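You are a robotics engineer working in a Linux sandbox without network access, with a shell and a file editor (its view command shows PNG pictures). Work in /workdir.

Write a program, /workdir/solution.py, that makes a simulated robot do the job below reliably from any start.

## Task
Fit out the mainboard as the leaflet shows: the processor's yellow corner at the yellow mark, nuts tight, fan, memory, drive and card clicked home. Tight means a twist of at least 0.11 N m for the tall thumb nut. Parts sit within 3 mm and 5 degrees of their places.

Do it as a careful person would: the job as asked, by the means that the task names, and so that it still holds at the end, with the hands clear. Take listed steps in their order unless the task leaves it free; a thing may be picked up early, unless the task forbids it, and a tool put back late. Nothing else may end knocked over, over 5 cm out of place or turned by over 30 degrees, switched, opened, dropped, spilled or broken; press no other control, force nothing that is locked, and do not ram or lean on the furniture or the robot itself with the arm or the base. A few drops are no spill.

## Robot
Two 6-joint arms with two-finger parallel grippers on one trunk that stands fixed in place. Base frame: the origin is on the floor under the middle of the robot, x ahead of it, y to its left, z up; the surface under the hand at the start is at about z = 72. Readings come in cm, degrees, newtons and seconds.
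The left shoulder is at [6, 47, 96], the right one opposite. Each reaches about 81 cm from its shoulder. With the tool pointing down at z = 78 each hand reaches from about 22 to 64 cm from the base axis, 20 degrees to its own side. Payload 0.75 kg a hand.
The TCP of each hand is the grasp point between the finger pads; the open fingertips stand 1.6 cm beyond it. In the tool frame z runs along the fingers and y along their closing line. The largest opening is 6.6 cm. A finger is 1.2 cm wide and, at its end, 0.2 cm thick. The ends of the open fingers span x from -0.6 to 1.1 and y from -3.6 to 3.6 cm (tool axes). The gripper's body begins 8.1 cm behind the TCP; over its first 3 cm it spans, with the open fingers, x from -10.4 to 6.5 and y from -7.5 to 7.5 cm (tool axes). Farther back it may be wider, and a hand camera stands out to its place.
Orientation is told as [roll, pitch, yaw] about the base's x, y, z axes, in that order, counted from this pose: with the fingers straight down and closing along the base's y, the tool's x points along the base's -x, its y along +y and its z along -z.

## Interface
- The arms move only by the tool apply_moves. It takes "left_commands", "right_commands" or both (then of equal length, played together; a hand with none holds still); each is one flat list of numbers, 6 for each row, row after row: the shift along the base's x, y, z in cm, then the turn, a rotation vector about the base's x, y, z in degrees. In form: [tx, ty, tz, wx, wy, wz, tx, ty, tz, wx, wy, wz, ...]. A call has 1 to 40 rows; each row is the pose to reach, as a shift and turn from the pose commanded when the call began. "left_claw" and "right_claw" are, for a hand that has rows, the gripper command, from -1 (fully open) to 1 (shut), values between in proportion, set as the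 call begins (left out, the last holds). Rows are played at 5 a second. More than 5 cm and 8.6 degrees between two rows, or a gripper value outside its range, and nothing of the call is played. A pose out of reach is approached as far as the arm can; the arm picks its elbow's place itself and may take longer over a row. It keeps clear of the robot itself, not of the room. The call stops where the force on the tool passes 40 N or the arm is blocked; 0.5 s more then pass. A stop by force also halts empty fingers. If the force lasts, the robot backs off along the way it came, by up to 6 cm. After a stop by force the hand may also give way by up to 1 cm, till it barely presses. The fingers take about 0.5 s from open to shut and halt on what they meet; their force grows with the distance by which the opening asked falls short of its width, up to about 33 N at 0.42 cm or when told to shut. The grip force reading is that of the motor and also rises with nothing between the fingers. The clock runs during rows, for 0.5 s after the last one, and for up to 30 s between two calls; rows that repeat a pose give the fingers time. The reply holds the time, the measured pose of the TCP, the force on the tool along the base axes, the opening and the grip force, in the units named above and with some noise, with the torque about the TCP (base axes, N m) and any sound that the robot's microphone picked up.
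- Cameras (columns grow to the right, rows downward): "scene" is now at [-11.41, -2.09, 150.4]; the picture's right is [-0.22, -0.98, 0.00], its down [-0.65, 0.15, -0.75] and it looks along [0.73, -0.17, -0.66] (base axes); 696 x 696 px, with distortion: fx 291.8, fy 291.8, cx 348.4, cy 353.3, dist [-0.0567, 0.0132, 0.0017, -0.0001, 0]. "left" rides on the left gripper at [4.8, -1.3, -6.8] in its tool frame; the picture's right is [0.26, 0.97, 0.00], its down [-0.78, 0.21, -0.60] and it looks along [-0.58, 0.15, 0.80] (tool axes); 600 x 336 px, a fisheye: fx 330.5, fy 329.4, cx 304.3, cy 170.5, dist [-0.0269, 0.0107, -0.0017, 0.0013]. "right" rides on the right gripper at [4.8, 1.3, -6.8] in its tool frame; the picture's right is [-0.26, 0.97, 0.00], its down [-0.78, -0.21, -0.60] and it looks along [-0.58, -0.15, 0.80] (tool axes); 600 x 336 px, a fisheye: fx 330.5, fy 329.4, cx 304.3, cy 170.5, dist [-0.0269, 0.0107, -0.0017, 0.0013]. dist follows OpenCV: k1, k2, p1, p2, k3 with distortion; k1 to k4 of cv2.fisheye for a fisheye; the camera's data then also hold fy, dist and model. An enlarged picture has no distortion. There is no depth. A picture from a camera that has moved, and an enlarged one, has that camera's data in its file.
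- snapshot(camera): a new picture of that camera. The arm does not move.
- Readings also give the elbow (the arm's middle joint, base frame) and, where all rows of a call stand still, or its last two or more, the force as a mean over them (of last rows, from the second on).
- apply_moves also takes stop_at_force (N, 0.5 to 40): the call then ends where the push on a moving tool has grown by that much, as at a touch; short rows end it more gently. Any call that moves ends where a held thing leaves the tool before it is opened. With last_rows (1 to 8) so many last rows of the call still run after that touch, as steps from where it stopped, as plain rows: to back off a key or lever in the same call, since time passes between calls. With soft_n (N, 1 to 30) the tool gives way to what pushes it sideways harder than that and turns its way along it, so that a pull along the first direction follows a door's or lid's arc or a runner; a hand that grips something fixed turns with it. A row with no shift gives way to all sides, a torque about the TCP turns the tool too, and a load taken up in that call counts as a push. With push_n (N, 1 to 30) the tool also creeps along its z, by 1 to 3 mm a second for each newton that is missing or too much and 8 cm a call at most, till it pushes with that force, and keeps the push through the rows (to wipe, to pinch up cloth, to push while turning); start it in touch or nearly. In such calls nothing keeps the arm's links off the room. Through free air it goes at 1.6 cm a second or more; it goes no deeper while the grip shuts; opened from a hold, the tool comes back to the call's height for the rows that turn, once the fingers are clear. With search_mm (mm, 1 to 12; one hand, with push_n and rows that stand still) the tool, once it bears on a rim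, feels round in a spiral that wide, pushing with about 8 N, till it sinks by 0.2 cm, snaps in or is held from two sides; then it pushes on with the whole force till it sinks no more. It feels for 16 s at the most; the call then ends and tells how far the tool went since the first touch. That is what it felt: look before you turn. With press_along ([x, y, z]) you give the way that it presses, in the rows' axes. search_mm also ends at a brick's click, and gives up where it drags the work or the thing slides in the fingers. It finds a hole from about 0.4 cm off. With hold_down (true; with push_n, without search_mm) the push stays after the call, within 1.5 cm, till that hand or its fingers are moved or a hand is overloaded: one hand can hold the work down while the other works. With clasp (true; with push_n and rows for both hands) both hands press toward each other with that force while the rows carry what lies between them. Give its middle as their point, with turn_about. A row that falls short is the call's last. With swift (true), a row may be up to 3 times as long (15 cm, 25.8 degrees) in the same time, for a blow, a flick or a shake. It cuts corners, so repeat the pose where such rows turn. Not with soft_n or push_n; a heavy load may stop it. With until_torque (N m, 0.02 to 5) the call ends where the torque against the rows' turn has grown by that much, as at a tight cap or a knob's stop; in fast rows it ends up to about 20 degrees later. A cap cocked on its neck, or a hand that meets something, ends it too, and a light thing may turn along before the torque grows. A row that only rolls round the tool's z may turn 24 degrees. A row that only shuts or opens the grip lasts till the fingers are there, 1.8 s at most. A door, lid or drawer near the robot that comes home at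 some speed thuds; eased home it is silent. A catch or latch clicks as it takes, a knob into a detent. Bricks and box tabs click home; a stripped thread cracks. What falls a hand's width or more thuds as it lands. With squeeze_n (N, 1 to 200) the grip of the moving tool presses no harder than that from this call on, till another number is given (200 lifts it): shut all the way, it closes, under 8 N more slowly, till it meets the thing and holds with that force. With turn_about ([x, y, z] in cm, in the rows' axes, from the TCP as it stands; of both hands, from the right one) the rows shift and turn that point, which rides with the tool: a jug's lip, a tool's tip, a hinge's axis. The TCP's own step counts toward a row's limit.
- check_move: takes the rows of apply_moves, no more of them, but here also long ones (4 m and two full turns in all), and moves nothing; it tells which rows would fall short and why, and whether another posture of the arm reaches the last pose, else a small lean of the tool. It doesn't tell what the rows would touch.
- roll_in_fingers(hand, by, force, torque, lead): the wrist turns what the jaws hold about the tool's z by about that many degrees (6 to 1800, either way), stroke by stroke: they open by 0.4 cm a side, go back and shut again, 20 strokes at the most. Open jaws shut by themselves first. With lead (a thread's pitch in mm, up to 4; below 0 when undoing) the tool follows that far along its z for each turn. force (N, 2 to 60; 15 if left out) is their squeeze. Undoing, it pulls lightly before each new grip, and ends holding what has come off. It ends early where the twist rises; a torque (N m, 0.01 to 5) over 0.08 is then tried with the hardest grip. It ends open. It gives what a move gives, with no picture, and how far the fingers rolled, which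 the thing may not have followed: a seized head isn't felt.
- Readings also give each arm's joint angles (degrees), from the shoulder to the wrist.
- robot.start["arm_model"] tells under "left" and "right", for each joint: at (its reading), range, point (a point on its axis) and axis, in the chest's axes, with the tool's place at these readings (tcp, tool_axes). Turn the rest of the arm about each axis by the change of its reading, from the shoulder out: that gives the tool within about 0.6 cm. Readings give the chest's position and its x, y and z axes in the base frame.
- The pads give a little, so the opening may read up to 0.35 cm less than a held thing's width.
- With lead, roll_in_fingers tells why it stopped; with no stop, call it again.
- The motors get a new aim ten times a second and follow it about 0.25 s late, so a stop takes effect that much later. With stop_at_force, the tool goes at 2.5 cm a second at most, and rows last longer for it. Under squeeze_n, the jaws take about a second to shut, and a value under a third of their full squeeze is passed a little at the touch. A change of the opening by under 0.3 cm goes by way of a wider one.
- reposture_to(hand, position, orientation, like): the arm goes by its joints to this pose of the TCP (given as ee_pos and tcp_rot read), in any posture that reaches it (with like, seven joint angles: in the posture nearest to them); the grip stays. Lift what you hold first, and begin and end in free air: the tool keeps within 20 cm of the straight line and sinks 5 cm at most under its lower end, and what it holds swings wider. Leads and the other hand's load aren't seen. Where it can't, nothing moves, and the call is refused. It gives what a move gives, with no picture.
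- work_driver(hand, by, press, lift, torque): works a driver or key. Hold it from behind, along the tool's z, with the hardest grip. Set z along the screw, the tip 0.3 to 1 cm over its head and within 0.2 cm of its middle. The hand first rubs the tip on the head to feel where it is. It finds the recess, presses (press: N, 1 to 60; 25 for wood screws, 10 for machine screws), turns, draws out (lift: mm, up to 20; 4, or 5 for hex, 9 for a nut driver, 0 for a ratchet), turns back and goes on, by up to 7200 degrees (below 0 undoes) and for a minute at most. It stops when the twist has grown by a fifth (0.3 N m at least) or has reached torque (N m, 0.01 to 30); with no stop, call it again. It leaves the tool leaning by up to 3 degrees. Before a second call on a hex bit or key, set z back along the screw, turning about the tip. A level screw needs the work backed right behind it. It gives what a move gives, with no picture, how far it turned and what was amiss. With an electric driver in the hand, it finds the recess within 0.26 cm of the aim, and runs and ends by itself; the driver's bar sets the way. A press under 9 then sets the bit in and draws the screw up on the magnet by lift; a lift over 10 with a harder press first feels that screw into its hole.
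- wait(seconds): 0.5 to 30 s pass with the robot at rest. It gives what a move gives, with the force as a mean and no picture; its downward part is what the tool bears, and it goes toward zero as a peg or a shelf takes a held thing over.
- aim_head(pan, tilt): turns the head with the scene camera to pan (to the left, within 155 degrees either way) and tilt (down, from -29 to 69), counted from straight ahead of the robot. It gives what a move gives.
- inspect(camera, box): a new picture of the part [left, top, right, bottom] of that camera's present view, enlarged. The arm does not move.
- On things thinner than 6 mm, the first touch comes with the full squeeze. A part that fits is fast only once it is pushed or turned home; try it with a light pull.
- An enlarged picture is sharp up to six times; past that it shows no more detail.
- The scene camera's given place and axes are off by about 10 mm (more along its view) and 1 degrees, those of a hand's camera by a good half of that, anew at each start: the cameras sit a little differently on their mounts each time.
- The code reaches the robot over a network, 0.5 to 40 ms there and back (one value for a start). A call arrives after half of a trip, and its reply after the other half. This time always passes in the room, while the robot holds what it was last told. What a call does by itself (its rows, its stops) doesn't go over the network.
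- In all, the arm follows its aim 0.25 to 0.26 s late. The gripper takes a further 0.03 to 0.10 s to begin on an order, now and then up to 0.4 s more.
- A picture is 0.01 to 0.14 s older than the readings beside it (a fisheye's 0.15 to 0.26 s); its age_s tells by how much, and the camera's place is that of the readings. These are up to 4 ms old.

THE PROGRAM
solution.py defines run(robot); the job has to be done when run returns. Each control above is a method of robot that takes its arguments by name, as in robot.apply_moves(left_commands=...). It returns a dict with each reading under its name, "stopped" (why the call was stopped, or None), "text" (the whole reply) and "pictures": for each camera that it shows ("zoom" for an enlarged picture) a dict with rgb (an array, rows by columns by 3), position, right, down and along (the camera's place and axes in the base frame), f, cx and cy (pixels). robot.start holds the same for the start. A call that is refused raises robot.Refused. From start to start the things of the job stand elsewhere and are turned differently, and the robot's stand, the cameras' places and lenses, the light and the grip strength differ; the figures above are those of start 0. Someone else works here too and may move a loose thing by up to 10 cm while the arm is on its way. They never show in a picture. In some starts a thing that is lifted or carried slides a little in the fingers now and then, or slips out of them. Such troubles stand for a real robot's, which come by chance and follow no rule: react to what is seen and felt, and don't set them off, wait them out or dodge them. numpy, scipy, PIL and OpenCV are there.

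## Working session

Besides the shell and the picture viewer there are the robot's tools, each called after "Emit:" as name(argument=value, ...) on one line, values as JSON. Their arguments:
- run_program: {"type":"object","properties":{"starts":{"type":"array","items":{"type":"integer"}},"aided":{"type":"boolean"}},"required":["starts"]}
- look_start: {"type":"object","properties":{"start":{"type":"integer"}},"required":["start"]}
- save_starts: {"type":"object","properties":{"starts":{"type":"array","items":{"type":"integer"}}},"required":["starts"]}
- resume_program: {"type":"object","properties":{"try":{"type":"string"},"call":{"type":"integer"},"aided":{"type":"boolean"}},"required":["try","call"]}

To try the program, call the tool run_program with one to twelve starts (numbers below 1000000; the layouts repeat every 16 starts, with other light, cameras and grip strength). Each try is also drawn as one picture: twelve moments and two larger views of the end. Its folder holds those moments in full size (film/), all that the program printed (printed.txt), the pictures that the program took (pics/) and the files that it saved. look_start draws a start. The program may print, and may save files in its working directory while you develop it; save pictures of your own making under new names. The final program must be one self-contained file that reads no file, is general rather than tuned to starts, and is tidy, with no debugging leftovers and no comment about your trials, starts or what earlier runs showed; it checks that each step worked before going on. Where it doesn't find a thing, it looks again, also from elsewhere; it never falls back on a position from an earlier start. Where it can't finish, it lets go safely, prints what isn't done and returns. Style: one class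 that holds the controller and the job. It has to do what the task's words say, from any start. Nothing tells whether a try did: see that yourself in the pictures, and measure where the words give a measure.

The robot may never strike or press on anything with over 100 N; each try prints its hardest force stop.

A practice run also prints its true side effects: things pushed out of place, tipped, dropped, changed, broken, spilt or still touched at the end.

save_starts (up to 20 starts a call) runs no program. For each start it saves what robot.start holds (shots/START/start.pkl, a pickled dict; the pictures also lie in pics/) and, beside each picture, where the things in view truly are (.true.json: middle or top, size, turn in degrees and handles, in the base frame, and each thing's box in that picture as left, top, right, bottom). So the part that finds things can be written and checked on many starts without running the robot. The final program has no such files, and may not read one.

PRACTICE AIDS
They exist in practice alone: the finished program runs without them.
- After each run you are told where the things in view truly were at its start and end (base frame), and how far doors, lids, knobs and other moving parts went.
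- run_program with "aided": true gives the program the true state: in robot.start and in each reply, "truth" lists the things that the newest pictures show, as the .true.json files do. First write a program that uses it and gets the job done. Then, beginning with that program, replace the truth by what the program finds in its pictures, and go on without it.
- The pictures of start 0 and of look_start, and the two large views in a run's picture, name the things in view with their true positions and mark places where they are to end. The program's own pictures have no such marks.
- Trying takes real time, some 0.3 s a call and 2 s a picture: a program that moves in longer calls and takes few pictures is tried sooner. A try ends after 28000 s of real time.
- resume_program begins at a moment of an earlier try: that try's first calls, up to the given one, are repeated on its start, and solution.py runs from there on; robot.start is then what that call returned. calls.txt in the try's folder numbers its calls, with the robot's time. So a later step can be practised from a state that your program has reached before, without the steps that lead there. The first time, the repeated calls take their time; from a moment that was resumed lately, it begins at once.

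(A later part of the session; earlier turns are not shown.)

```bash
cd /workdir; cat src/d_*.py
```

```text
# ---------------------------------------------------------------- fitting shapes to pictures


def view_of(picture):
    """A picture with its lens and its camera's pose as the robot gives it."""
    u, _, v = np.linalg.svd(np.c_[picture['right'], picture['down'], picture['along']])
    return Record(rgb=np.asarray(picture['rgb'], np.float32), pose=pose(picture['position'], u @ v),
                  f=np.array([picture['f'], picture.get('fy', picture['f'])]),
                  centre=np.array([picture['cx'], picture['cy']]), blurred={},
                  model=picture.get('model'), dist=picture.get('dist'), gain=np.ones(3), jaws=None)


def project(view, points):
    seen = (points - view.pose[:3, 3]) @ view.pose[:3, :3]
    flat = seen[..., :2] / np.maximum(seen[..., 2:], 1e-3)
    r2 = np.minimum((flat ** 2).sum(-1, keepdims=True), 1e4) + 1e-12
    if view.model == 'fisheye':
        angle = np.arctan(np.sqrt(r2))
        flat = flat * angle * np.polyval([*view.dist[::-1], 1], angle ** 2) / np.sqrt(r2)
    elif view.model:
        k1, k2, p1, p2, k3 = view.dist
        flat = flat * (np.polyval([k3, k2, k1, 1], r2) + 2 * (flat @ [p2, p1])[..., None]) + r2 * [p2, p1]
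    return view.centre + view.f * flat


def in_picture(view, pixels, margin=3):
    return ((pixels > margin) & (pixels < np.array(view.rgb.shape[1::-1]) - 1 - margin)).all(-1)


def frame(view, points):
    """A square box in the picture round the given points, as far as it has room."""
    pixels, size = project(view, np.asarray(points, float)), np.array(view.rgb.shape[1::-1])
    low, high = pixels.min(0).clip(0, size), pixels.max(0).clip(0, size)
    half = np.minimum(max((high - low).max(), size[0] / 12) / 2, size / 2)
    middle = ((low + high) / 2).clip(half, size - half)
    return [int(v) for v in (*(middle - half), *(middle + half))]


def colours_at(view, pixels, blur=0.6):
    if blur not in view.blurred:
        view.blurred[blur] = cv2.GaussianBlur(view.rgb, (0, 0), blur)
    rows = pixels.reshape(len(pixels), -1, 2).astype(np.float32)
    found = cv2.remap(view.blurred[blur], rows, None, cv2.INTER_LINEAR, borderMode=cv2.BORDER_REPLICATE)
    return found.reshape(*pixels.shape[:-1], 3)


def look_along(view, things, rays):
    """The nearest of the things (shape, pose) on each ray: its number, depth, normal and shaded colour."""
    out = Record(thing=np.full(len(rays), -1), depth=np.full(len(rays), np.inf),
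                 normal=np.zeros((len(rays), 3)), colour=np.zeros((len(rays), 4)))
    for k, (form, T) in enumerate(things):
        hit = cast(form, place(inv(T), view.pose[:3, 3]), rays @ T[:3, :3])
        nearer = hit.depth < out.depth
        out.thing[nearer], out.depth[nearer] = k, hit.depth[nearer]
        out.normal[nearer], out.colour[nearer] = hit.normal[nearer] @ T[:3, :3].T, form.colours[hit.solid[nearer]]
    out.colour[:, :3] *= 0.65 + 0.35 * out.normal[:, 2:].clip(0, 1)
    return out


def outline(view, form, T, others=(), side=1.2, count=700):
    """Points on the edges that a shape at T shows, with the colours to expect `side` pixels to either side."""
    eye = view.pose[:3, 3]
    facing = np.einsum('nfk,nk->nf', form.normals, place(inv(T), eye) - form.points) > 0
    sharp = (form.normals[:, 0] * form.normals[:, 1]).sum(1) < 0.9
    index = np.flatnonzero((facing[:, 0] != facing[:, 1]) | (facing[:, 0] & sharp))
    points, along = place(T, form.points[index]), form.along[index] @ T[:3, :3].T
    pixels = project(view, points)
    run = (project(view, points + 0.01 * along) - pixels) / 0.01
    length = np.cumsum(np.linalg.norm(run, axis=1) * form.weight[index] * in_picture(view, pixels))
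    gap = max(2.0, length[-1] / (2.5 * count))
    keep = np.flatnonzero(np.diff(length // gap, prepend=0))
    index, points, along, pixels, run = (a[keep] for a in (index, points, along, pixels, run))
    across, rays = unit(run[:, ::-1] * [1, -1]), points - eye
    aside = unit(np.cross(rays, along)) * 0.01
    aside *= side / ((project(view, points + aside) - pixels) * across).sum(1, keepdims=True)
    met = look_along(view, [(form, T), *others], np.r_[rays, rays + aside, rays - aside])
    thing, depth = met.thing.reshape(3, -1), met.depth.reshape(3, -1)
    normal, colour = met.normal.reshape(3, -1, 3), met.colour.reshape(3, -1, 4)
    slack = 1 - 0.04 / np.linalg.norm(rays, axis=1)
    differ = (np.abs(colour[1] - colour[2]).sum(1) > 1) | ((normal[1] * normal[2]).sum(1) < 0.8)
    covered = ((thing[1:] > 0) & (depth[1:] < 1 - 12 * (1 - slack))).any(0)
    ok = (depth[0] > slack) & (differ | (thing[1] != thing[2])) & ~covered
    contrast = (colour[1, :, :3] - colour[2, :, :3]) * view.gain
    known = (colour[1:, :, 3] > 0).all(0) & (np.linalg.norm(contrast, axis=1) > 45)
    return Record(index=index[ok], points=points[ok], pixels=pixels[ok], across=across[ok], gap=gap,
                  contrast=(unit(contrast) * known[:, None])[ok], own=(thing[1:] == 0)[:, ok], colour=colour[1:, ok])


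def sensitivity(view, edges, centre):
    """How the edge points move in the picture (2 x 6 each) as their shape is nudged about centre."""
    slopes = np.stack([project(view, edges.points + 0.01 * axis) - edges.pixels for axis in (X, Y, Z)], -1) / 0.01
    return np.concatenate([slopes, -DEG * slopes @ cross_matrix(edges.points - centre)], -1)


def leverage(slopes):
    """Weights for edge points that favour the few which alone pin down some way of moving."""
    own = np.sqrt(np.einsum('nj,jk,nk->n', slopes, inv(slopes.T @ slopes + len(slopes) * 0.02 * np.eye(6)), slopes))
    return own / own.sum()


def strength(change, contrast):
    """The size of a change of colour, counting only the expected direction where there is one."""
    size = np.sqrt((change ** 2).sum(-1))
    return np.where(contrast.any(-1), (change * contrast).sum(-1).clip(0), 0.8 * size)


def edge_marks(view, edges, reach):
    """For each edge point, the offsets and weights of the best few picture edges along its normal."""
    offsets = np.arange(-reach - 1.5, reach + 1.6, 0.5)
    line = edges.pixels[:, None] + offsets[:, None] * edges.across[:, None]
    along = edges.across[:, None, ::-1] * [1, -1]
    profile = sum(colours_at(view, line + k * along) for k in (-1.5, 0, 1.5)) / 3
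    rise = strength(profile[:, 2:] - profile[:, :-2], edges.contrast[:, None])
    before, peak, after = rise[:, :-2], rise[:, 1:-1], rise[:, 2:]
    weight = peak / (peak + 2.5 + 0.04 * profile[:, 2:-2].mean(-1)) * ((peak >= before) & (peak > after))
    where = offsets[2:-2] + 0.25 * ((after - before) / np.maximum(2 * peak - before - after, 1e-6)).clip(-1, 1)
    best = np.argsort(-weight, 1)[:, :4]
    return np.take_along_axis(where, best, 1), np.take_along_axis(weight, best, 1) ** 2


def share_out(where, weight, width):
    """Shares each edge point among its marks: how far it is trusted, and the offset it asks for."""
    like = weight * np.exp(-0.5 * (where / width) ** 2)
    total = like.sum(1) + 1e-12
    return total / (total + 0.12), (like * where).sum(1) / total


def refine(view, form, T, prior, cov, others=(), reaches=(6, 3, 2)):
    """Draws a shape from T onto the picture's edges, held by a prior pose with covariance cov."""
    stiff = inv(cov)
    for reach in reaches:
        edges = outline(view, form, T, others)
        if len(edges.index) < 12:
            return Record(pose=T, cov=cov, support=0.0, count=0, seen=0.0, score=0.0)
        where, weight = edge_marks(view, edges, reach)
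        slopes = np.einsum('nk,nkj->nj', edges.across, sensitivity(view, edges, T[:3, 3]))
        off, step = step_to(T, prior), np.zeros(6)
        worth = min(edges.gap / 6, 1.0)
        for width in np.geomspace(reach / 2, max(reach / 5, 0.6), 7):
            trust, ask = share_out(where - (slopes @ step)[:, None], weight, width)
            info = (slopes.T * trust) @ slopes * worth / width ** 2
            step += np.linalg.solve(info + stiff, slopes.T @ (trust * ask) * worth / width ** 2 - stiff @ (off + step))
        T = nudge(T, step)
    agree = (weight * np.exp(-0.5 * ((where - (slopes @ step)[:, None]) / 0.7) ** 2)).max(1)
    agree = agree / (agree + 0.12) * 1.12
    strain = (off + step) @ stiff @ (off + step)
    return Record(pose=T, cov=inv(info / 4 + stiff), info=info / 4, support=agree.mean(), count=len(agree),
                  seen=agree.sum() * edges.gap, score=agree @ leverage(slopes @ np.linalg.cholesky(cov)) - 0.002 * strain)


def match(view, edges, pixels, side):
    """How well each edge point fits when put at each row of pixels, judged at a blur of about `side` pixels."""
    a, b = (colours_at(view, pixels + k * side * edges.across, 0.6 * side) for k in (1, -1))
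    rise = strength(a - b, edges.contrast.astype(np.float32))
    return rise / (rise + 8 + 0.08 * (a + b).mean(-1))


def fit(view, form, prior, cov, others=(), tries=3):
    """Finds a shape near its prior pose, searching as widely as the covariance asks."""
    edges = outline(view, form, prior, others, count=150)
    if len(edges.index) < 12:
        return refine(view, form, prior, prior, cov, others)
    root = np.linalg.cholesky(cov)
    doubt = np.sqrt(((sensitivity(view, edges, prior[:3, 3]) @ root) ** 2).sum((1, 2)).mean())
    starts = [prior]
    if doubt > 2.5:
        side = round(float(np.clip(doubt / 5, 1.5, 5)), 1)
        edges = outline(view, form, prior, others, side, 200)
        slopes = sensitivity(view, edges, prior[:3, 3]) @ root
        random, weights = np.random.default_rng(0), leverage(np.einsum('nk,nkj->nj', edges.across, slopes) / side)
        draws, scale = random.normal(size=(2500, 6)) * 1.3, 1.3 * side / doubt
        for _ in range(4):
            pixels = edges.pixels + np.tensordot(draws, slopes, (1, 2))
            value = match(view, edges, pixels, side) @ weights - 0.001 * (draws ** 2).sum(1)
            leaders = []
            for _ in range(10):
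                leaders.append(value.argmax())
                value[np.abs(pixels[:, ::8] - pixels[leaders[-1], ::8]).mean((1, 2)) < 0.8 * side] = -1
            best = draws[leaders]
            draws = np.r_[best, np.repeat(best, 60, 0) + random.normal(size=(600, 6)) * scale]
            scale *= 0.7
        starts += [nudge(prior, root @ draw) for draw in best[:tries]]
    best = max((refine(view, form, T, prior, cov, others, (5, 3)) for T in starts), key=lambda found: found.score)
    return refine(view, form, best.pose, prior, cov, others, (2,))



def likeness(seen, colour):
    """How well seen colours suit a surface's colour, with room for shade and gloss."""
    seen, shiny, colour = seen + 20, 1 - colour[..., 3], colour[..., :3] + 20
    hue = ((unit(seen) - unit(colour)) ** 2).sum(-1) / 0.13 ** 2
    shade = np.log(seen.sum(-1) / colour.sum(-1)) / (0.4 + 0.3 * shiny)
    return np.exp(-0.5 * (hue + shade ** 2))


def balance(view, things, others):
    """Finds the picture's colour cast from the matt surfaces of things that are known to be in it."""
    rays = np.stack(np.meshgrid(*[np.linspace(-1, 1, 30)] * 2, 1), -1).reshape(-1, 3) * [*(view.centre / view.f), 1]
    rays = rays @ view.pose[:3, :3].T
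    met, pixels = look_along(view, [*things, *others], rays), project(view, view.pose[:3, 3] + rays)
    matt = (met.thing >= 0) & (met.thing < len(things)) & (met.colour[:, 3] > 0) & in_picture(view, pixels)
    if matt.sum() > 80:
        view.gain = np.median(colours_at(view, pixels[matt]) / met.colour[matt, :3], 0)


def pattern(view, form, T, side, others=(), count=40):
    """What a shape at T looks like from afar: spots on it with their colours, and pairs of spots across its rim."""
    eye, corners = view.pose[:3, 3], place(T, form.corners)
    centre = (corners.min(0) + corners.max(0)) / 2
    right = unit(np.cross(view.pose[:3, 1], centre - eye))
    steps = np.linspace(-1, 1, 48) * (np.linalg.norm(corners - centre, axis=1).max() + 2 * side)
    rays = (centre - eye + steps[:, None] * right + steps[:, None, None] * unit(np.cross(centre - eye, right))).reshape(-1, 3)
    met, random = look_along(view, [(form, T), *others], rays), np.random.default_rng(0)
    own, cell = (met.thing == 0) & in_picture(view, project(view, eye + rays)), steps[1] - steps[0]
    layers = (np.c_[own, met.colour, met.depth.clip(0, 9)] * own[:, None]).reshape(48, 48, -1)
    layers = cv2.GaussianBlur(layers, (0, 0), 0.6 * side / cell)
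    cover, slope = layers[..., 0].ravel(), np.reshape(np.gradient(layers[..., 0]), (2, -1)).T
    mean = layers.reshape(len(rays), -1)[:, 1:] / cover.clip(1e-9)[:, None]
    inner = np.flatnonzero(own & (cover > 0.85 * cover.max()))
    rim = np.flatnonzero(own & (np.linalg.norm(slope, axis=1) > 0.7 * np.abs(slope).max()))
    if min(len(inner), len(rim)) < 8:
        return None
    rarity = np.linalg.norm(mean[inner, :3] - np.median(mean[inner, :3], 0), axis=1) + 25
    inner, rim = random.choice(inner, count, p=rarity / rarity.sum()), random.choice(rim, count)
    inward = unit(slope[rim]) @ [unit(rays[48] - rays[0]), right]
    points = eye + rays * mean[:, 4:]
    return Record(points=np.r_[points[inner], points[rim] + inward * (side - cell / 2), points[rim] - inward * (side + cell / 2)],
                  colour=mean[inner, :4].astype('f'), blur=round(0.6 * side * view.f[0] / np.linalg.norm(centre - eye), 1))


def resemblance(view, look, pixels):
    """How well a pattern fits when its spots are put at each row of pixels."""
    inner, within, without = np.split(colours_at(view, pixels, look.blur) / view.gain.astype('f'), 3, 1)
    rise = np.sqrt(((within - without) ** 2).sum(-1))
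    rim = (rise / (rise + 10 + 0.1 * (within + without).mean(-1))).mean(1)
    a, b = (np.log(c + 20) - np.log(c + 20).mean(-2, keepdims=True) for c in (inner, look.colour[:, :3]))
    agree = ((a * b).mean((1, 2)) + 0.01) / np.sqrt(((a ** 2).mean((1, 2)) + 0.01) * ((b ** 2).mean() + 0.01))
    return likeness(inner, look.colour).mean(1) * rim * (0.3 + 0.7 * agree.clip(0)) * in_picture(view, pixels).mean(1)


def painted(view, things):
    """A copy of a view with the given things painted over."""
    view = Record(**vars(view) | dict(rgb=view.rgb.copy(), blurred={}))
    for corners in (place(T, corners) for form, T in things for corners in form.solids):
        hull = cv2.convexHull(project(view, corners).clip(-9999, 9999).round().astype(np.int32))
        cv2.fillConvexPoly(view.rgb, hull, (view.gain * BLUE[:3]).tolist())
    return view


def judge(view, form, guess, narrow, wide, others):
    """Fits a shape near a guess, within the narrow covariance unless the wide one does much better, and scores its looks."""
    finds = [fit(view, form, guess, cov, others) for cov in (narrow, wide)]
    for found in finds:
        look = pattern(view, form, found.pose, form.grain / 2, others, 150)
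        found.fit, found.score = found.score, found.support * resemblance(view, look, project(view, look.points)[None])[0] if look else 0
    finds[0].rival = finds[1].rival = [(round(float(f.support), 2), round(float(f.score), 2)) for f in finds]  #DEV
    return finds[int(finds[1].fit > 1.08 * finds[0].fit)]


def search(view, form, turns, period, middle, reach, others=()):
    """Looks all over a square for a shape in any of the turns and at any yaw, at about the height of the square's middle."""
    centre, radius, cell = form.centre, form.radius, form.grain
    steps = np.arange(-reach, reach, 1.3 * cell)
    spots = middle + np.stack(np.meshgrid(steps, steps, 0), -1).reshape(-1, 3)
    spots = spots[in_picture(view, project(view, spots))]
    pixels = project(view, spots)
    slopes = np.stack([project(view, spots + axis) - pixels for axis in (X, Y, Z)], 1)
    poses, values, bare = [], [], painted(view, others)
    for turn in turns if len(spots) else []:
        for yaw in np.linspace(0, period, int(period * DEG * radius / cell / 2.2) + 1, endpoint=False):
            T = pose(turn=yaw * Z) @ pose(turn=turn)
            T[:3, 3] = -(place(T, centre) * [1, 1, 0] + place(T, form.corners).min(0) * Z)
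            look = pattern(view, form, shifted(T, middle), cell)
            if look:
                poses.append(T)
                values.append(resemblance(bare, look, (pixels[:, None] + (look.points - middle) @ slopes).astype('f')))
    values, best = np.array(values), Record(score=0)
        if best.score > (0.28 if tried < 4 else 0.22) or values.max(initial=0) < 0.2:
            break
        t, s = np.unravel_index(values.argmax(), values.shape)
        alike = np.array([np.linalg.norm(step_to(T, poses[t])[3:]) < 25 for T in poses])
        values[np.ix_(alike, np.linalg.norm(spots - spots[s], axis=1) < 0.4 * radius)] = 0
        level, tilted = (spread(1.5 * cell, (tilt, tilt, 5)) for tilt in (0.3, 9))
        best = max(best, judge(view, form, shifted(poses[t], spots[s]), level, tilted, others), key=lambda found: found.score)
        best.tried = getattr(best, 'tried', tried)  #DEV
    return best
```

```bash
cd /workdir; cat src/e_*.py
```

```text
# ---------------------------------------------------------------- the arms' kinematics

DOWN = np.diag([-1.0, 1.0, -1.0])
JOINTS = [0, 1, 3, 4, 5, 6]


def arm_of(model, chest):
    """An arm's joint axes, ranges and link lengths, from the robot's description of it."""
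    points, axes = place(chest, np.array(model['point'])[JOINTS]), unit(np.array(model['axis'])[JOINTS]) @ chest[:3, :3].T
    at, tool = np.array(model['at'])[JOINTS], chest @ pose(model['tcp'], np.transpose(model['tool_axes']))
    upper, fore = points[2] - points[1], points[4] - points[2]
    return Record(shoulder=points[1], sense=np.sign(axes[0, 2]), range=np.array(model['range'])[JOINTS],
                  upper=np.linalg.norm(upper), fore=np.linalg.norm(fore), hand=np.linalg.norm(tool[:3, 3] - points[4]),
                  crank=np.arccos(unit(upper) @ unit(fore)) / DEG - at[2])


def forward(arm, q):
    """The tool's pose at joint angles q, and the joints' places and axes."""
    s = arm.sense
    links = [(0, s * Z, q[0]), (0, Y, q[1] - arm.crank), (arm.upper, Y, q[2] + arm.crank),
             (0, s * Z, q[3]), (arm.fore, Y, q[4]), (0, s * Z, q[5])]
    T, points, axes = pose(arm.shoulder), [], []
    for length, axis, angle in links:
        T = T @ pose(length * Z, axis * angle)
        points.append(T[:3, 3])
        axes.append(T[:3, :3] @ axis)
    return T @ pose(arm.hand * Z), np.array(points), np.array(axes)


def jacobian(arm, q):
    """The tool's step (cm, degrees) for a degree of each joint."""
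    T, points, axes = forward(arm, q)
    return np.r_[np.cross(axes, T[:3, 3] - points).T * DEG, axes.T]


def inverse(arm, T, offsets=0):
    """Joint readings for tool poses (elbow up), and by how many degrees they stay clear of limits and full stretch."""
    wrist = T[..., :3, 3] - arm.hand * T[..., :3, 2] - arm.shoulder
    out, up = np.hypot(wrist[..., 0], wrist[..., 1]), wrist[..., 2]
    fold = (out ** 2 + up ** 2 - arm.upper ** 2 - arm.fore ** 2) / (2 * arm.upper * arm.fore)
    bend = np.arccos(fold.clip(-1, 1))
    swing = np.arctan2(wrist[..., 1], wrist[..., 0])
    lean = np.arctan2(out, up) - np.arctan2(arm.fore * np.sin(bend), arm.upper + arm.fore * np.cos(bend))
    fore = Rotation.from_euler('ZY', np.stack([swing, lean + bend], -1).reshape(-1, 2)).as_matrix()
    rest = np.swapaxes(fore, 1, 2).reshape(*swing.shape, 3, 3) @ T[..., :3, :3]
    q = np.stack([arm.sense * swing, lean + arm.crank * DEG, bend - arm.crank * DEG,
                  arm.sense * np.arctan2(rest[..., 1, 2], rest[..., 0, 2]), np.arccos(rest[..., 2, 2].clip(-1, 1)),
                  arm.sense * np.arctan2(rest[..., 2, 1], -rest[..., 2, 0])], -1) / DEG - offsets
    room = np.minimum(q - arm.range[:, 0], arm.range[:, 1] - q).min(-1)
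    trunk = np.linalg.norm((wrist + arm.shoulder)[..., :2], axis=-1)
    room = np.minimum.reduce([room, bend / DEG - 8 - 100 * (fold - 1).clip(0), q[..., 4] - 12, 100 - np.abs(q[..., 3]),
                              3 * (trunk - 21)])
    return q, room


def approach(tool):
    """The axes by which a tool comes to a thing: across its closing line, along that line, and up at right angles to it."""
    up = unit(Z - tool[:3, 1] * tool[2, 1])
    return np.c_[np.cross(tool[:3, 1], up), tool[:3, 1], up]


# ---------------------------------------------------------------- how the parts are held, and where they go

# A nut goes down its stud by so much, is nearly down after so many degrees, and is tight at this twist.
SCREW_TRAVEL, RUN_DOWN, TIGHT = .43, 2250, .11
NUT_GAP, PINCH = 2.3, np.array([.15, 0, 1.15])


def pinches(tip, closing, width, most, approach=-Z, cost=0.0, aside=()):
    """Tool poses in a part's frame, pitched about the closing line, with the fingertips' lowest corner at tip or aside of it."""
    found = []
    for y in (closing, -closing):
        for pitch in np.arange(-most, most + 1, 5):
            z = place(pose(turn=y * pitch), approach)
            turn = np.c_[np.cross(y, z), y, z]
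            at = np.array(tip) - approach * 0.5 * abs(np.sin(pitch * DEG)) - turn @ TIP
            for shift in (0, *aside, *np.negative(aside)):
                found.append(Record(pose=pose(at + shift * np.cross(y, approach), turn), width=width,
                                    pitch=pitch, shift=shift,  #DEV
                                    gap=min(OPEN, width + 1.2), cost=cost + (pitch / 20) ** 2 + (shift / 1.5) ** 2))
    return found


def part(name, solids, turns, home, places, entry, weight, grasps, lying=(), clicks=False, skew=0):
    """A kind of part. It looks the same after each of `turns` turns, and meets its place `entry` above the seat.

    It may also rest in the `lying` turns, and may be taken askew by `skew` degrees, as the fingers set it straight."""
    form = shape(solids)
    grasps = [g for g in grasps if apart(form, np.eye(4), place(g.pose, gripper_points(min(OPEN, g.width + 1)))) > 0.1]
    tilted = [(pose(turn=15 * axis) @ pose(turn=turn))[:3, :3] for turn in (0 * Z, *lying) for axis in (X, -X, Y, -Y)]
    return Record(name=name, form=form, skin=skin(form), grasps=grasps, places=[pose(at) for at in places], clicks=clicks,
                  turns=np.array([pose(turn=360 * k / turns * Z) for k in range(turns)]), home=home,
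                  rests=[([0 * Z], 360 / turns), (lying, 360), (tilted, 360)], entry=entry, weight=weight, skew=skew,
                  stands=home[1, 3] > 0)


def parts():
    """The kinds of parts, in the leaflet's order."""
    seat, slots = np.array([*SOCKET, BOARD_TOP + .4]), BOARD_TOP + .2
    cooler, pedestal = seat + .45 * Z, pose((*PEDESTAL, KIT_TOP + 1))

    def both(tip, width, most, **more):
        return pinches(tip, X, width, most, **more) + pinches(tip, Y, width, most, **more)

    return [
        part('processor', processor(), 1, pedestal, [seat], .3, .3, both((0, 0, 0), 3.75, 35), skew=20),
        part('heatsink', heatsink(), 2, pedestal, [cooler], 1.35, 2, both((0, 0, 1), 5.64, 45, aside=[1.4]), skew=15),
        part('nut', nut(), 24, pedestal, [cooler + (x, y, .45 + SCREW_TRAVEL) for x, y in square(*STUDS)], .5, .3,
             pinches((0, 0, 2.75), Y, 1.6, 55), [82 * Y]),
        part('fan', fan(), 4, pedestal, [cooler + 2.4 * Z], .5, .3, pinches((0, 0, .3), Y, 5, 40), clicks=True, skew=25),
        part('stick', stick(), 1, pose((*STICK_HOLDERS[0], KIT_TOP), -90 * Z), [(*at, slots) for at in MEMORY_SLOTS], .6, .3,
             pinches((0, 0, 2.2), Y, .7, 30, aside=[1.6])
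             + [g for k in (1, -1) for g in pinches((0, .25 * k, 1.8), Z, 3.6, 35, k * Y, aside=[1.6, 3.2])],
             [90 * X, -90 * X], True),
        part('drive', drive(), 1, pose((*DRIVE_HOLDER, KIT_TOP)), [(*DRIVE_PORT, slots)], .6, .1,
             pinches((0, 0, 2.2), X, .8, 30) + pinches((0, 0, 2.2), Y, 2.6, 55, cost=.5), [90 * Y], True),
        part('card', card(), 1, pose((*CARD_HOLDER, KIT_TOP)), [(*CARD_SLOT, slots)], .6, 1.5,
             pinches((-.7, 0, 4.4), X, 1.55, 30, aside=[1.6, 3]) + pinches((-.55, 0, 3.1), Z, 6.2, 35, -X, aside=[1.6, 3])
             + pinches((-.3, 0, 3.6), Z, 4.66, 35, X, aside=[1.6, 3]), [-90 * Y, 90 * Y], True)]
```

```bash
cd /workdir; cat src/f_*.py
```

```text
# ---------------------------------------------------------------- the controller and the job

# What keeps the joints from their aims: their sag and their dead bands (degrees), the arm's weight and a load (N).
LAG = np.r_[0, -.7, np.zeros(4), .14, 1.2, .3, .08, .16, .11, 4, 0]
LAG_DOUBT = np.r_[.03, .5, .3, .3, .3, .05, .04, .15, .07, .04, .05, .04, 2, 0]
LAG_DRIFT = np.r_[.04, .35, .2, .2, .2, .05, .02, .12, .04, .02, .02, .02, 0, 0]
LAG_NOISE = np.array([.07, .2, .12, .12, .12, .15])
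LOAD = 13
STIFFNESS = np.array([3.2, 4.5, 4.5, 1, 1, .3])
DETOUR = 4
# What is unknown of each arm: its base's pose, its joints' zeros, its camera's mount, and a rest that varies with posture.
BASE, ZEROS, MOUNT_ERROR, REST = (slice(k, k + 6) for k in (0, 6, 12, 18))
ERRORS = np.r_[1.2, 1.2, 1.2, .2, .2, 1.2, 1.5, 1, 1, 3, 2, 3, .4, .4, .8, .6, .6, .6, .07, .07, .07, .2, .2, .2]


class Fitter:
    """Fits out the mainboard. It works in the mainboard's frame, and learns each arm's errors from its pictures."""

    def __init__(self, robot):
        self.robot, self.reply = robot, robot.start
        self.scene, self.base, self.snaps, self.move = None, np.eye(4), 0, None
        self.board, self.kit, self.room = shape(mainboard()), shape(kit_board()), shape(surroundings(), 50)
        self.bench = [(self.board, np.eye(4)), (self.kit, np.eye(4))]
        self.kinds = parts()
        self.things = [Record(kind=kind, form=kind.form, pose=None, near=kind.home[:3, 3], grip=None, done=False)
                       for kind in self.kinds for _ in kind.places]
        chest = pose(self.reply['chest position'], np.transpose(self.reply['chest axes']))
        self.left, self.right = self.hands = [self.new_hand(side, chest) for side in ('left', 'right')]

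    def new_hand(self, side, chest):
        arm, camera = arm_of(self.reply['arm_model'][side], chest), view_of(self.reply['pictures'][side])
        tool = self.read_tool(side)
        return Record(side=side, arm=arm, camera=camera, mount=inv(tool) @ camera.pose, aim=tool,
                      q=inverse(arm, tool)[0], row=None, lag=LAG.copy(), lag_doubt=np.diag(LAG_DOUBT ** 2),
                      gap=OPEN, grasp=None, held=None, source=None, error=np.zeros(24), doubt=np.diag(ERRORS ** 2), seen_at=np.zeros(6))

    # ------------------------------------------------------------ where the hands are

    def read_tool(self, side):
        turn = Rotation.from_euler('xyz', self.reply[side + '_tcp_rot'], degrees=True).as_matrix()
        return pose(self.reply[side + '_ee_pos'], turn @ DOWN)

    def tool(self, hand, q=None, error=None):
        """The true pose of the tool at the given (or present) joint readings."""
        q, error = hand.q if q is None else q, hand.error if error is None else error
        return offset(error[BASE]) @ self.base @ nudge(forward(hand.arm, q + error[ZEROS])[0], error[REST])

    def joints(self, hand, T):
        """The joint readings at which the tool truly is at T, and the room that the arm has there."""
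        flange = nudge(inv(offset(hand.error[BASE]) @ self.base) @ T, -hand.error[REST])
        return inverse(hand.arm, flange, hand.error[ZEROS])

    def eye(self, hand, error=None):
        """The pose of the hand's camera in the tool's frame."""
        return hand.mount @ offset((hand.error if error is None else error)[MOUNT_ERROR])

    # ------------------------------------------------------------ moving

    def command(self, paths, **options):
        """Plays rows of joint aims for one hand or both; tells why they were stopped, if they were."""
        length = max(len(path) for _, path in paths)
        for first in range(0, length, 40):
            for hand, path in paths:
                aims = [forward(hand.arm, path[min(k, len(path) - 1)])[0] for k in range(first, min(first + 40, length))]
                options[hand.side + '_commands'] = np.ravel([step_to(T, hand.aim) for T in aims]).tolist()
                options[hand.side + '_claw'] = 1 - 2 * hand.gap / OPEN
                hand.aim, hand.row = aims[-1], path[-1]
            self.take_in(self.robot.apply_moves(**options))
            stopped = self.reply['stopped'] or 'out of reach' in self.reply['text'] and 'out of reach'
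            if stopped or 'push_n' in options:
                for hand, _ in paths:
                    self.take_over(hand)
            if stopped:
                return stopped

    def take_in(self, reply):
        self.reply, self.snaps = reply, self.snaps + ('snap' in reply['text'].partition('heard:')[2])
        for hand in self.hands:
            q = np.array(reply[hand.side + '_joint angles'])[JOINTS]
            rest = reply[hand.side + '_ee_pos'] - forward(hand.arm, q)[0][:3, 3]
            hand.q = q + np.linalg.pinv(jacobian(hand.arm, q)[:3], 0.15) @ rest

    def take_over(self, hand):
        """Sets the commanded pose anew, to the one at which the arm rests where it is."""
        hand.row, before = self.aim_for(hand, hand.q), hand.q
        hand.aim = forward(hand.arm, hand.row)[0]
        turn = Rotation.from_matrix(hand.aim[:3, :3] @ DOWN).as_euler('xyz', degrees=True)
        self.take_in(self.robot.reposture_to(hand=hand.side, position=hand.aim[:3, 3].tolist(), orientation=turn.tolist(),
                                             like=self.reply[hand.side + '_joint angles']))
        self.say('took over', hand.q - before)  #DEV

    def lag_terms(self, hand, q, heading):
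        """How each cause of lag adds to the lead that the joints need at q, going the way of heading."""
        lift = jacobian(hand.arm, q)[2] / (100 * DEG * STIFFNESS)
        return np.c_[np.eye(6), np.diag(heading * np.ones(6)), lift, lift]

    def aim_for(self, hand, q, heading=0):
        return q + self.lag_terms(hand, q, heading) @ hand.lag

    def lead_rows(self, hand, path, exact):
        """Rows that draw the joints along a path in spite of their lag; exact ones take up the slack first."""
        steps = np.diff([hand.q, *path], axis=0)
        headings = np.sign(steps) * (np.abs(steps).sum(0) / 0.1).clip(0, 1)
        rows = [self.aim_for(hand, q, heading) for q, heading in zip(path, headings)]
        before = [self.aim_for(hand, hand.q, headings[0])] * exact
        return before + rows + rows[-1:] * 3, headings[-1]

    def follow(self, hand, path, exact=False):
        """Moves through free air along joint rows, comes to rest with the joints unloaded, and learns their lag."""
        rows, heading = self.lead_rows(hand, path, exact)
        drift = np.abs(path[-1] - hand.q).max() / 60 + 0.01
        stopped = self.command([(hand, rows + [self.aim_for(hand, path[-1])])])
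        if stopped:
            raise RuntimeError(stopped)
        hand.lag_doubt += np.diag(LAG_DRIFT ** 2) * drift
        terms = self.lag_terms(hand, path[-1], heading)
        noise = np.diag((LAG_NOISE * (1 if exact else 2)) ** 2 + 100 * (np.abs(heading) < 1))
        gain = hand.lag_doubt @ terms.T @ inv(terms @ hand.lag_doubt @ terms.T + noise)
        hand.lag = hand.lag + gain @ (path[-1] - hand.q)
        hand.lag_doubt = hand.lag_doubt - gain @ terms @ hand.lag_doubt
        self.say('    follow', int(exact), len(path), 'miss', place(self.tool(hand), TIP) - place(self.tool(hand, path[-1]), TIP), 'dq', hand.q - path[-1], heading.round(1), 'lag', hand.lag[[1, 2, 3, 4, 7, 8, 12]])  #DEV

    def straight(self, hand, goal, speed, start=None):
        """Joint rows for a straight line of the tool, at a speed in cm a second."""
        start = self.tool(hand) if start is None else start
        step = step_to(goal, start)
        count = int(max(np.linalg.norm(step[:3]) * 5 / speed, np.linalg.norm(step[3:]) / 6)) + 1
        return self.joints(hand, np.array([nudge(start, step * (k + 1) / count) for k in range(count)]))[0]

    def slide(self, hand, goal, speed=4):
        return self.follow(hand, self.straight(hand, goal, speed), exact=speed < 10)

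    def come_down(self, hand, goal, point, within):
        """Lowers the tool to a pose, again if need be, till a point of it is within bounds along the axes of approach."""
        axes = approach(goal)
        for _ in range(4):
            if (self.tool(hand) - goal)[:3, 3] @ axes[:, 2] < 0.2:
                self.slide(hand, shifted(goal, 0.7 * axes[:, 2]))
            self.slide(hand, goal)
            miss = np.linalg.norm((place(goal, point) - place(self.tool(hand), point)) @ axes / within)
            if miss < 1:
                break
        return miss

    def sweep(self, hand, start, end):
        """Joint rows between two postures, as few as the limits on a row allow."""
        for count in range(int(np.abs(end - start).max() / 12) + 1, 200):
            path = np.linspace(start, end, count + 1)
            poses = [forward(hand.arm, q)[0] for q in path]
            steps = np.array([step_to(b, a) for a, b in zip(poses, poses[1:])])
            if np.linalg.norm(steps[:, :3], axis=1).max() < 3.2 and np.linalg.norm(steps[:, 3:], axis=1).max() < 7:
                return path[1:]

    def standing(self, but=None):
        """The shapes and poses of all that stands on the table."""
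        return self.bench + [(thing.form, thing.pose) for thing in self.things if thing.pose is not None and thing is not but]

    def clearance(self, points, but=None, wide=1.0):
        return min(distance(form, T, points, wide) for form, T in [(self.room, np.eye(4)), *self.standing(but)])

    def body(self, hand):
        """Points on the gripper and on what it holds, in the tool's frame."""
        points = gripper_points(self.opening(hand))
        return points if hand.held is None else np.r_[points, place(hand.held.grip, hand.held.kind.skin)]

    def within_reach(self, hand, T):
        """T, drawn toward the shoulder as far as the arm needs."""
        inward = unit((place(self.base, hand.arm.shoulder) - T[:3, 3]) * [1, 1, 0])
        tries = np.array([shifted(T, inward * k) for k in np.arange(0, 15, .25)])
        return tries[np.argmax(self.joints(hand, tries)[1] > 0)]

    def route(self, hand, goal):
        """Joint rows to a pose, as low as keeps the gripper and its load clear on the way."""
        start, body, best = self.tool(hand), self.body(hand), None
        wanted = min(1.2, *(0.8 * self.clearance(place(T, body), wide=2.5) for T in (start, goal)))
        low, high = sorted((start[2, 3], goal[2, 3]))
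        for level in (low, high, high + 3, high + 6, high + 10, high + 15):
            up, over = (self.within_reach(hand, shifted(T, max(level - T[2, 3], 0) * Z)) for T in (start, goal))
            path = list(self.sweep(hand, *self.joints(hand, np.array([up, over]))[0]))
            if level > start[2, 3]:
                path = [*self.straight(hand, up, 12), *path]
            if level > goal[2, 3]:
                path = [*path, *self.straight(hand, goal, 12, over)]
            clear = min(self.clearance(place(self.tool(hand, q), body), wide=2.5) for q in path)
            if best is None or clear > best[0]:
                best = clear, np.array(path)
            if clear >= wanted:
                break
        return best[1]

    def parking(self, hand):
        return self.base @ pose(hand.arm.shoulder + [19, 0, 4], DOWN)

    def park(self, *hands):
        self.command([(hand, self.route(hand, self.parking(hand))) for hand in hands])

    def travel(self, hand, goal):
        """Goes to a pose in free air, after the other hand has made room."""
        other = self.other(hand)
        if other.held is None and np.linalg.norm(step_to(self.tool(other), self.parking(other))[:3]) > 8:
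            self.park(other)
        return self.follow(hand, self.route(hand, goal))

    def other(self, hand):
        return self.left if hand is self.right else self.right

    # ------------------------------------------------------------ seeing

    def picture(self, hand, points=None):
        """A picture from a hand's camera, enlarged about the given points, with the camera's pose as known."""
        hand.camera.pose = self.tool(hand) @ self.eye(hand)
        if points is None:
            view = view_of(self.robot.snapshot(camera=hand.side)['pictures'][hand.side])
        else:
            view = view_of(self.robot.inspect(camera=hand.side, box=frame(hand.camera, points))['pictures']['zoom'])
        view.pose, view.gain = hand.camera.pose, hand.camera.gain
        return view

    def learn(self, hand, where, find):
        """Corrects the arm's errors from a shape that is found in a picture, and whose pose there depends on them."""
        prior = where(hand.error)
        slopes = np.transpose([step_to(where(hand.error + 0.01 * e), prior) / 0.01 for e in np.eye(24)])
        cov = slopes @ hand.doubt @ slopes.T + spread(0.01, 0.05)
        found = find(prior, cov)
        self.say('learn', round(found.support, 2), round(found.seen), step_to(found.pose, prior))  #DEV
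        if found.support < 0.5:
            return False
        gain = hand.doubt @ slopes.T @ inv(cov)
        for _ in range(3):
            hand.error = hand.error + gain @ step_to(found.pose, where(hand.error)) * 0.97
        hand.doubt = hand.doubt - gain @ (cov - found.cov) @ gain.T
        return True

    def find_fingers(self, hand, views):
        """Learns how the camera sits on the hand from the pose of the open fingers that suits all the views best."""
        jaws, backdrop = shape(fingers(OPEN)), [(shape([box(500, 500, (60, 61), WHITE)], 1000), np.eye(4))]
        for view in views:
            view.pose = hand.mount

        def find(prior, cov):
            guesses = [fit(view, jaws, prior, cov, backdrop, 6).pose for view in views]
            rounds = [[refine(view, jaws, guess, prior, cov, backdrop, (3, 2)) for view in views] for guess in guesses]
            return max(max(rounds, key=lambda fits: sum(f.support for f in fits)), key=lambda f: f.support)

        return self.learn(hand, lambda error: hand.mount @ inv(self.eye(hand, error)), find)

    def look(self, hand, points=None):
        """Takes a picture and, if the mainboard is in it, sharpens what is known of the hand's pose."""
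        view = self.picture(hand, points)
        kept = np.exp(-np.abs(hand.q - hand.seen_at).max() / 25 - 0.05)
        fading = np.r_[np.ones(18), np.full(6, kept)]
        hand.error, hand.seen_at = hand.error * fading, hand.q
        hand.doubt = hand.doubt * np.outer(fading, fading) + np.diag((1 - fading ** 2) * ERRORS ** 2)
        jaws, view.placed = shape(fingers(self.opening(hand))), False
        view.jaws = jaws, self.tool(hand)
        others = self.in_the_way(view)
        edges = outline(view, self.board, np.eye(4), others, count=200)
        if (np.abs(edges.points[:, :2]).max(1) < 11).sum() * edges.gap > 1000:
            for _ in range(2):
                view.placed = self.learn(hand, lambda error: view.pose @ inv(self.tool(hand, None, error) @ self.eye(hand, error)),
                                         lambda prior, cov: fit(view, self.board, prior, cov, others))
                if view.placed:
                    break
                hand.doubt[REST, REST] += spread(0.3, 1)
        view.pose = hand.camera.pose = self.tool(hand) @ self.eye(hand)
        view.jaws = jaws, self.tool(hand)
        balance(view, self.bench, self.in_the_way(view))
        hand.camera.gain = view.gain
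        return view

    def vantage(self, hand, target, away, twist=0):
        """A pose from which the hand's camera sees a point from about so far away, or None."""
        eye, out = self.eye(hand)[:3, 3], target - place(self.base, hand.arm.shoulder)
        poses, costs = [], []
        for lean in (0, 15, 30, 45):
            for roll in (0, -30, 30, -60, 60):
                turn = pose(turn=np.arctan2(out[1], out[0]) / DEG * Z) @ pose(turn=-lean * Y) @ pose(turn=DOWN)
                turn = turn @ pose(turn=(twist + roll) * Z)
                for extra in (0, 4, 8, 14):
                    poses.append(shifted(turn, target - place(turn, eye + unit(TIP + X - eye) * (away + extra))))
                    costs.append(lean / 30 + abs(roll) / 30 + extra / 4)
        costs, body = costs + self.reach_cost(hand, np.array(poses)), self.body(hand)
        return next((poses[k] for k in np.argsort(costs)
                     if np.isfinite(costs[k]) and self.clearance(place(poses[k], body)) > 2.9), None)

    def calibrate(self, hand):
        """Looks at the fingers, and at the mainboard from several sides, till the arm's errors are known."""
        views, seen = [view_of(self.robot.start['pictures'][hand.side]), self.picture(hand)], 0
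        for twist, away in ((-50, 24), (50, 19), (0, 21), (-80, 20), (80, 23)):
            self.travel(hand, self.vantage(hand, BOARD_TOP * Z, away, twist))
            if views and self.find_fingers(hand, views + [self.picture(hand)]):
                views = []
            seen += not views and self.look(hand).placed
            if seen == 2:
                return
        raise RuntimeError(f"the {hand.side} camera doesn't find the mainboard")

    def opening(self, hand):
        return hand.gap if hand.held is None else self.reply[hand.side + '_finger_gap']

    def holder(self, thing):
        return next((hand for hand in self.hands if hand.held is thing), None)

    def pose_of(self, thing):
        holder = self.holder(thing)
        return thing.pose if holder is None else self.tool(holder) @ thing.grip

    def in_the_way(self, view, but=None):
        """The shapes that may hide something in a view."""
        found = [(thing.form, self.pose_of(thing)) for thing in self.things if thing is not but]
        found += [(shape(gripper(self.opening(hand)), 9), self.tool(hand)) for hand in self.hands
                  if hand.held and view.pose is not hand.camera.pose]
        found = [(form, T) for form, T in found
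                 if T is not None and in_picture(view, project(view, place(T, form.corners)), -20).any()]
        return found + ([view.jaws] if view.jaws else [])

    # ------------------------------------------------------------ finding the mainboard and the parts

    def scene_view(self, middle):
        """An enlarged picture from the head of the region round a point."""
        box = frame(self.scene, middle + [(x, y, z) for x, y in square(16, 17) for z in (-1, 3)])
        view = view_of(self.robot.inspect(camera='scene', box=box)['pictures']['zoom'])
        view.pose, view.gain, view.middle = self.scene.pose, self.scene.gain, middle
        return view

    def find_board(self):
        """Sets up the mainboard's frame from the head's pictures, and gives the pictures."""
        for pan in (None, 0, -25, 25):
            if pan is not None:
                self.take_in(self.robot.aim_head(pan=pan, tilt=50))
            self.scene = view_of(self.robot.snapshot(camera='scene')['pictures']['scene'])
            found = search(self.scene, self.board, [0 * Z], 360, np.array([45, 0, TABLE + KIT_TOP]), 40)
            self.say('board', found.score)  #DEV
            if found.score > 0.15:
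                break
        else:
            raise RuntimeError("the mainboard isn't in sight")
        given, bench, cov, views = self.scene.pose, shape(mainboard() + kit_board()), spread(1, 1.5), []
        for middle in REGIONS:
            self.scene.pose = inv(found.pose) @ self.scene.pose
            views.append(self.scene_view(middle))
            found = fit(views[-1], bench, np.eye(4), cov)
            cov = found.cov
        self.scene.pose = inv(found.pose) @ self.scene.pose
        level = pose(turn=step_to(given, self.scene.pose)[5] * Z)
        ray = -place(level, self.scene.pose[:3, 3])
        self.base = inv(shifted(level, given[:3, 3] + ray * (TABLE - given[2, 3]) / ray[2]))
        for view in views:
            view.pose = self.scene.pose
        return views

    def lookouts(self, near, views):
        """Ever more pictures in which a thing may be: the given ones, one round where it was, and some from the hands."""
        yield from sorted(views, key=lambda view: np.linalg.norm(view.middle - near))
        yield self.scene_view(near)
        for middle in (near, *(region - 6 * X for region in REGIONS)):
            hand = min(self.hands, key=lambda hand: np.linalg.norm(place(self.base, hand.arm.shoulder) - middle))
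            hand.gap, outlook = OPEN, self.vantage(hand, middle, 32)
            if outlook is not None:
                self.travel(hand, outlook)
                yield Record(**vars(self.look(hand)), middle=middle)

    def come_to_rest(self, thing, T, view):
        """Settles how far from the camera a thing is: it stands in a holder or rests on what is under it."""
        ray = place(T, thing.form.centre) - view.pose[:3, 3]
        low = shifted(T, ray * (KIT_TOP - T[2, 3]) / ray[2])
        if T[2, 2] > 0.99 and np.linalg.norm(HOLDERS - low[:2, 3], axis=1).min() < 0.6:
            return pose(low[:3, 3], step_to(T, np.eye(4))[5] * Z)
        return lower_along(thing.form, T, ray, height_map(self.standing(thing)))

    def find(self, thing, views):
        """Looks for a thing in one picture after another."""
        for view in self.lookouts(thing.near, views):
            for turns, period in thing.kind.rests:
                found = search(view, thing.form, turns, period, view.middle, 20, self.in_the_way(view, thing))
                self.say('search', thing.kind.name, view.middle, len(turns), round(float(found.score), 2))  #DEV
                if found.score > 0.2:
                    thing.pose = self.come_to_rest(thing, found.pose, view)
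                    self.say('found', thing.pose[:3, 3], step_to(thing.pose, np.eye(4))[3:])  #DEV
                    return
        raise RuntimeError(f"a {thing.kind.name} isn't in sight")

    def survey(self, views):
        """Finds the parts that have yet to be fitted, and checks those that were found before."""
        for view in views:
            balance(view, self.bench, self.in_the_way(view))
        self.scene.gain = views[0].gain
        loose = [thing for thing in self.things if not thing.done]
        for thing in loose:
            if thing.pose is not None:
                thing.near = np.r_[thing.pose[:2, 3], KIT_TOP]
                view = min(views, key=lambda view: np.linalg.norm(view.middle - thing.near))
                found = judge(view, thing.form, thing.pose, spread(0.4, 1), spread(0.6, 8), self.in_the_way(view, thing))
                thing.pose = self.come_to_rest(thing, found.pose, view) if found.score > 0.2 else None
        for thing in loose:
            if thing.pose is None:
                self.find(thing, views)
```

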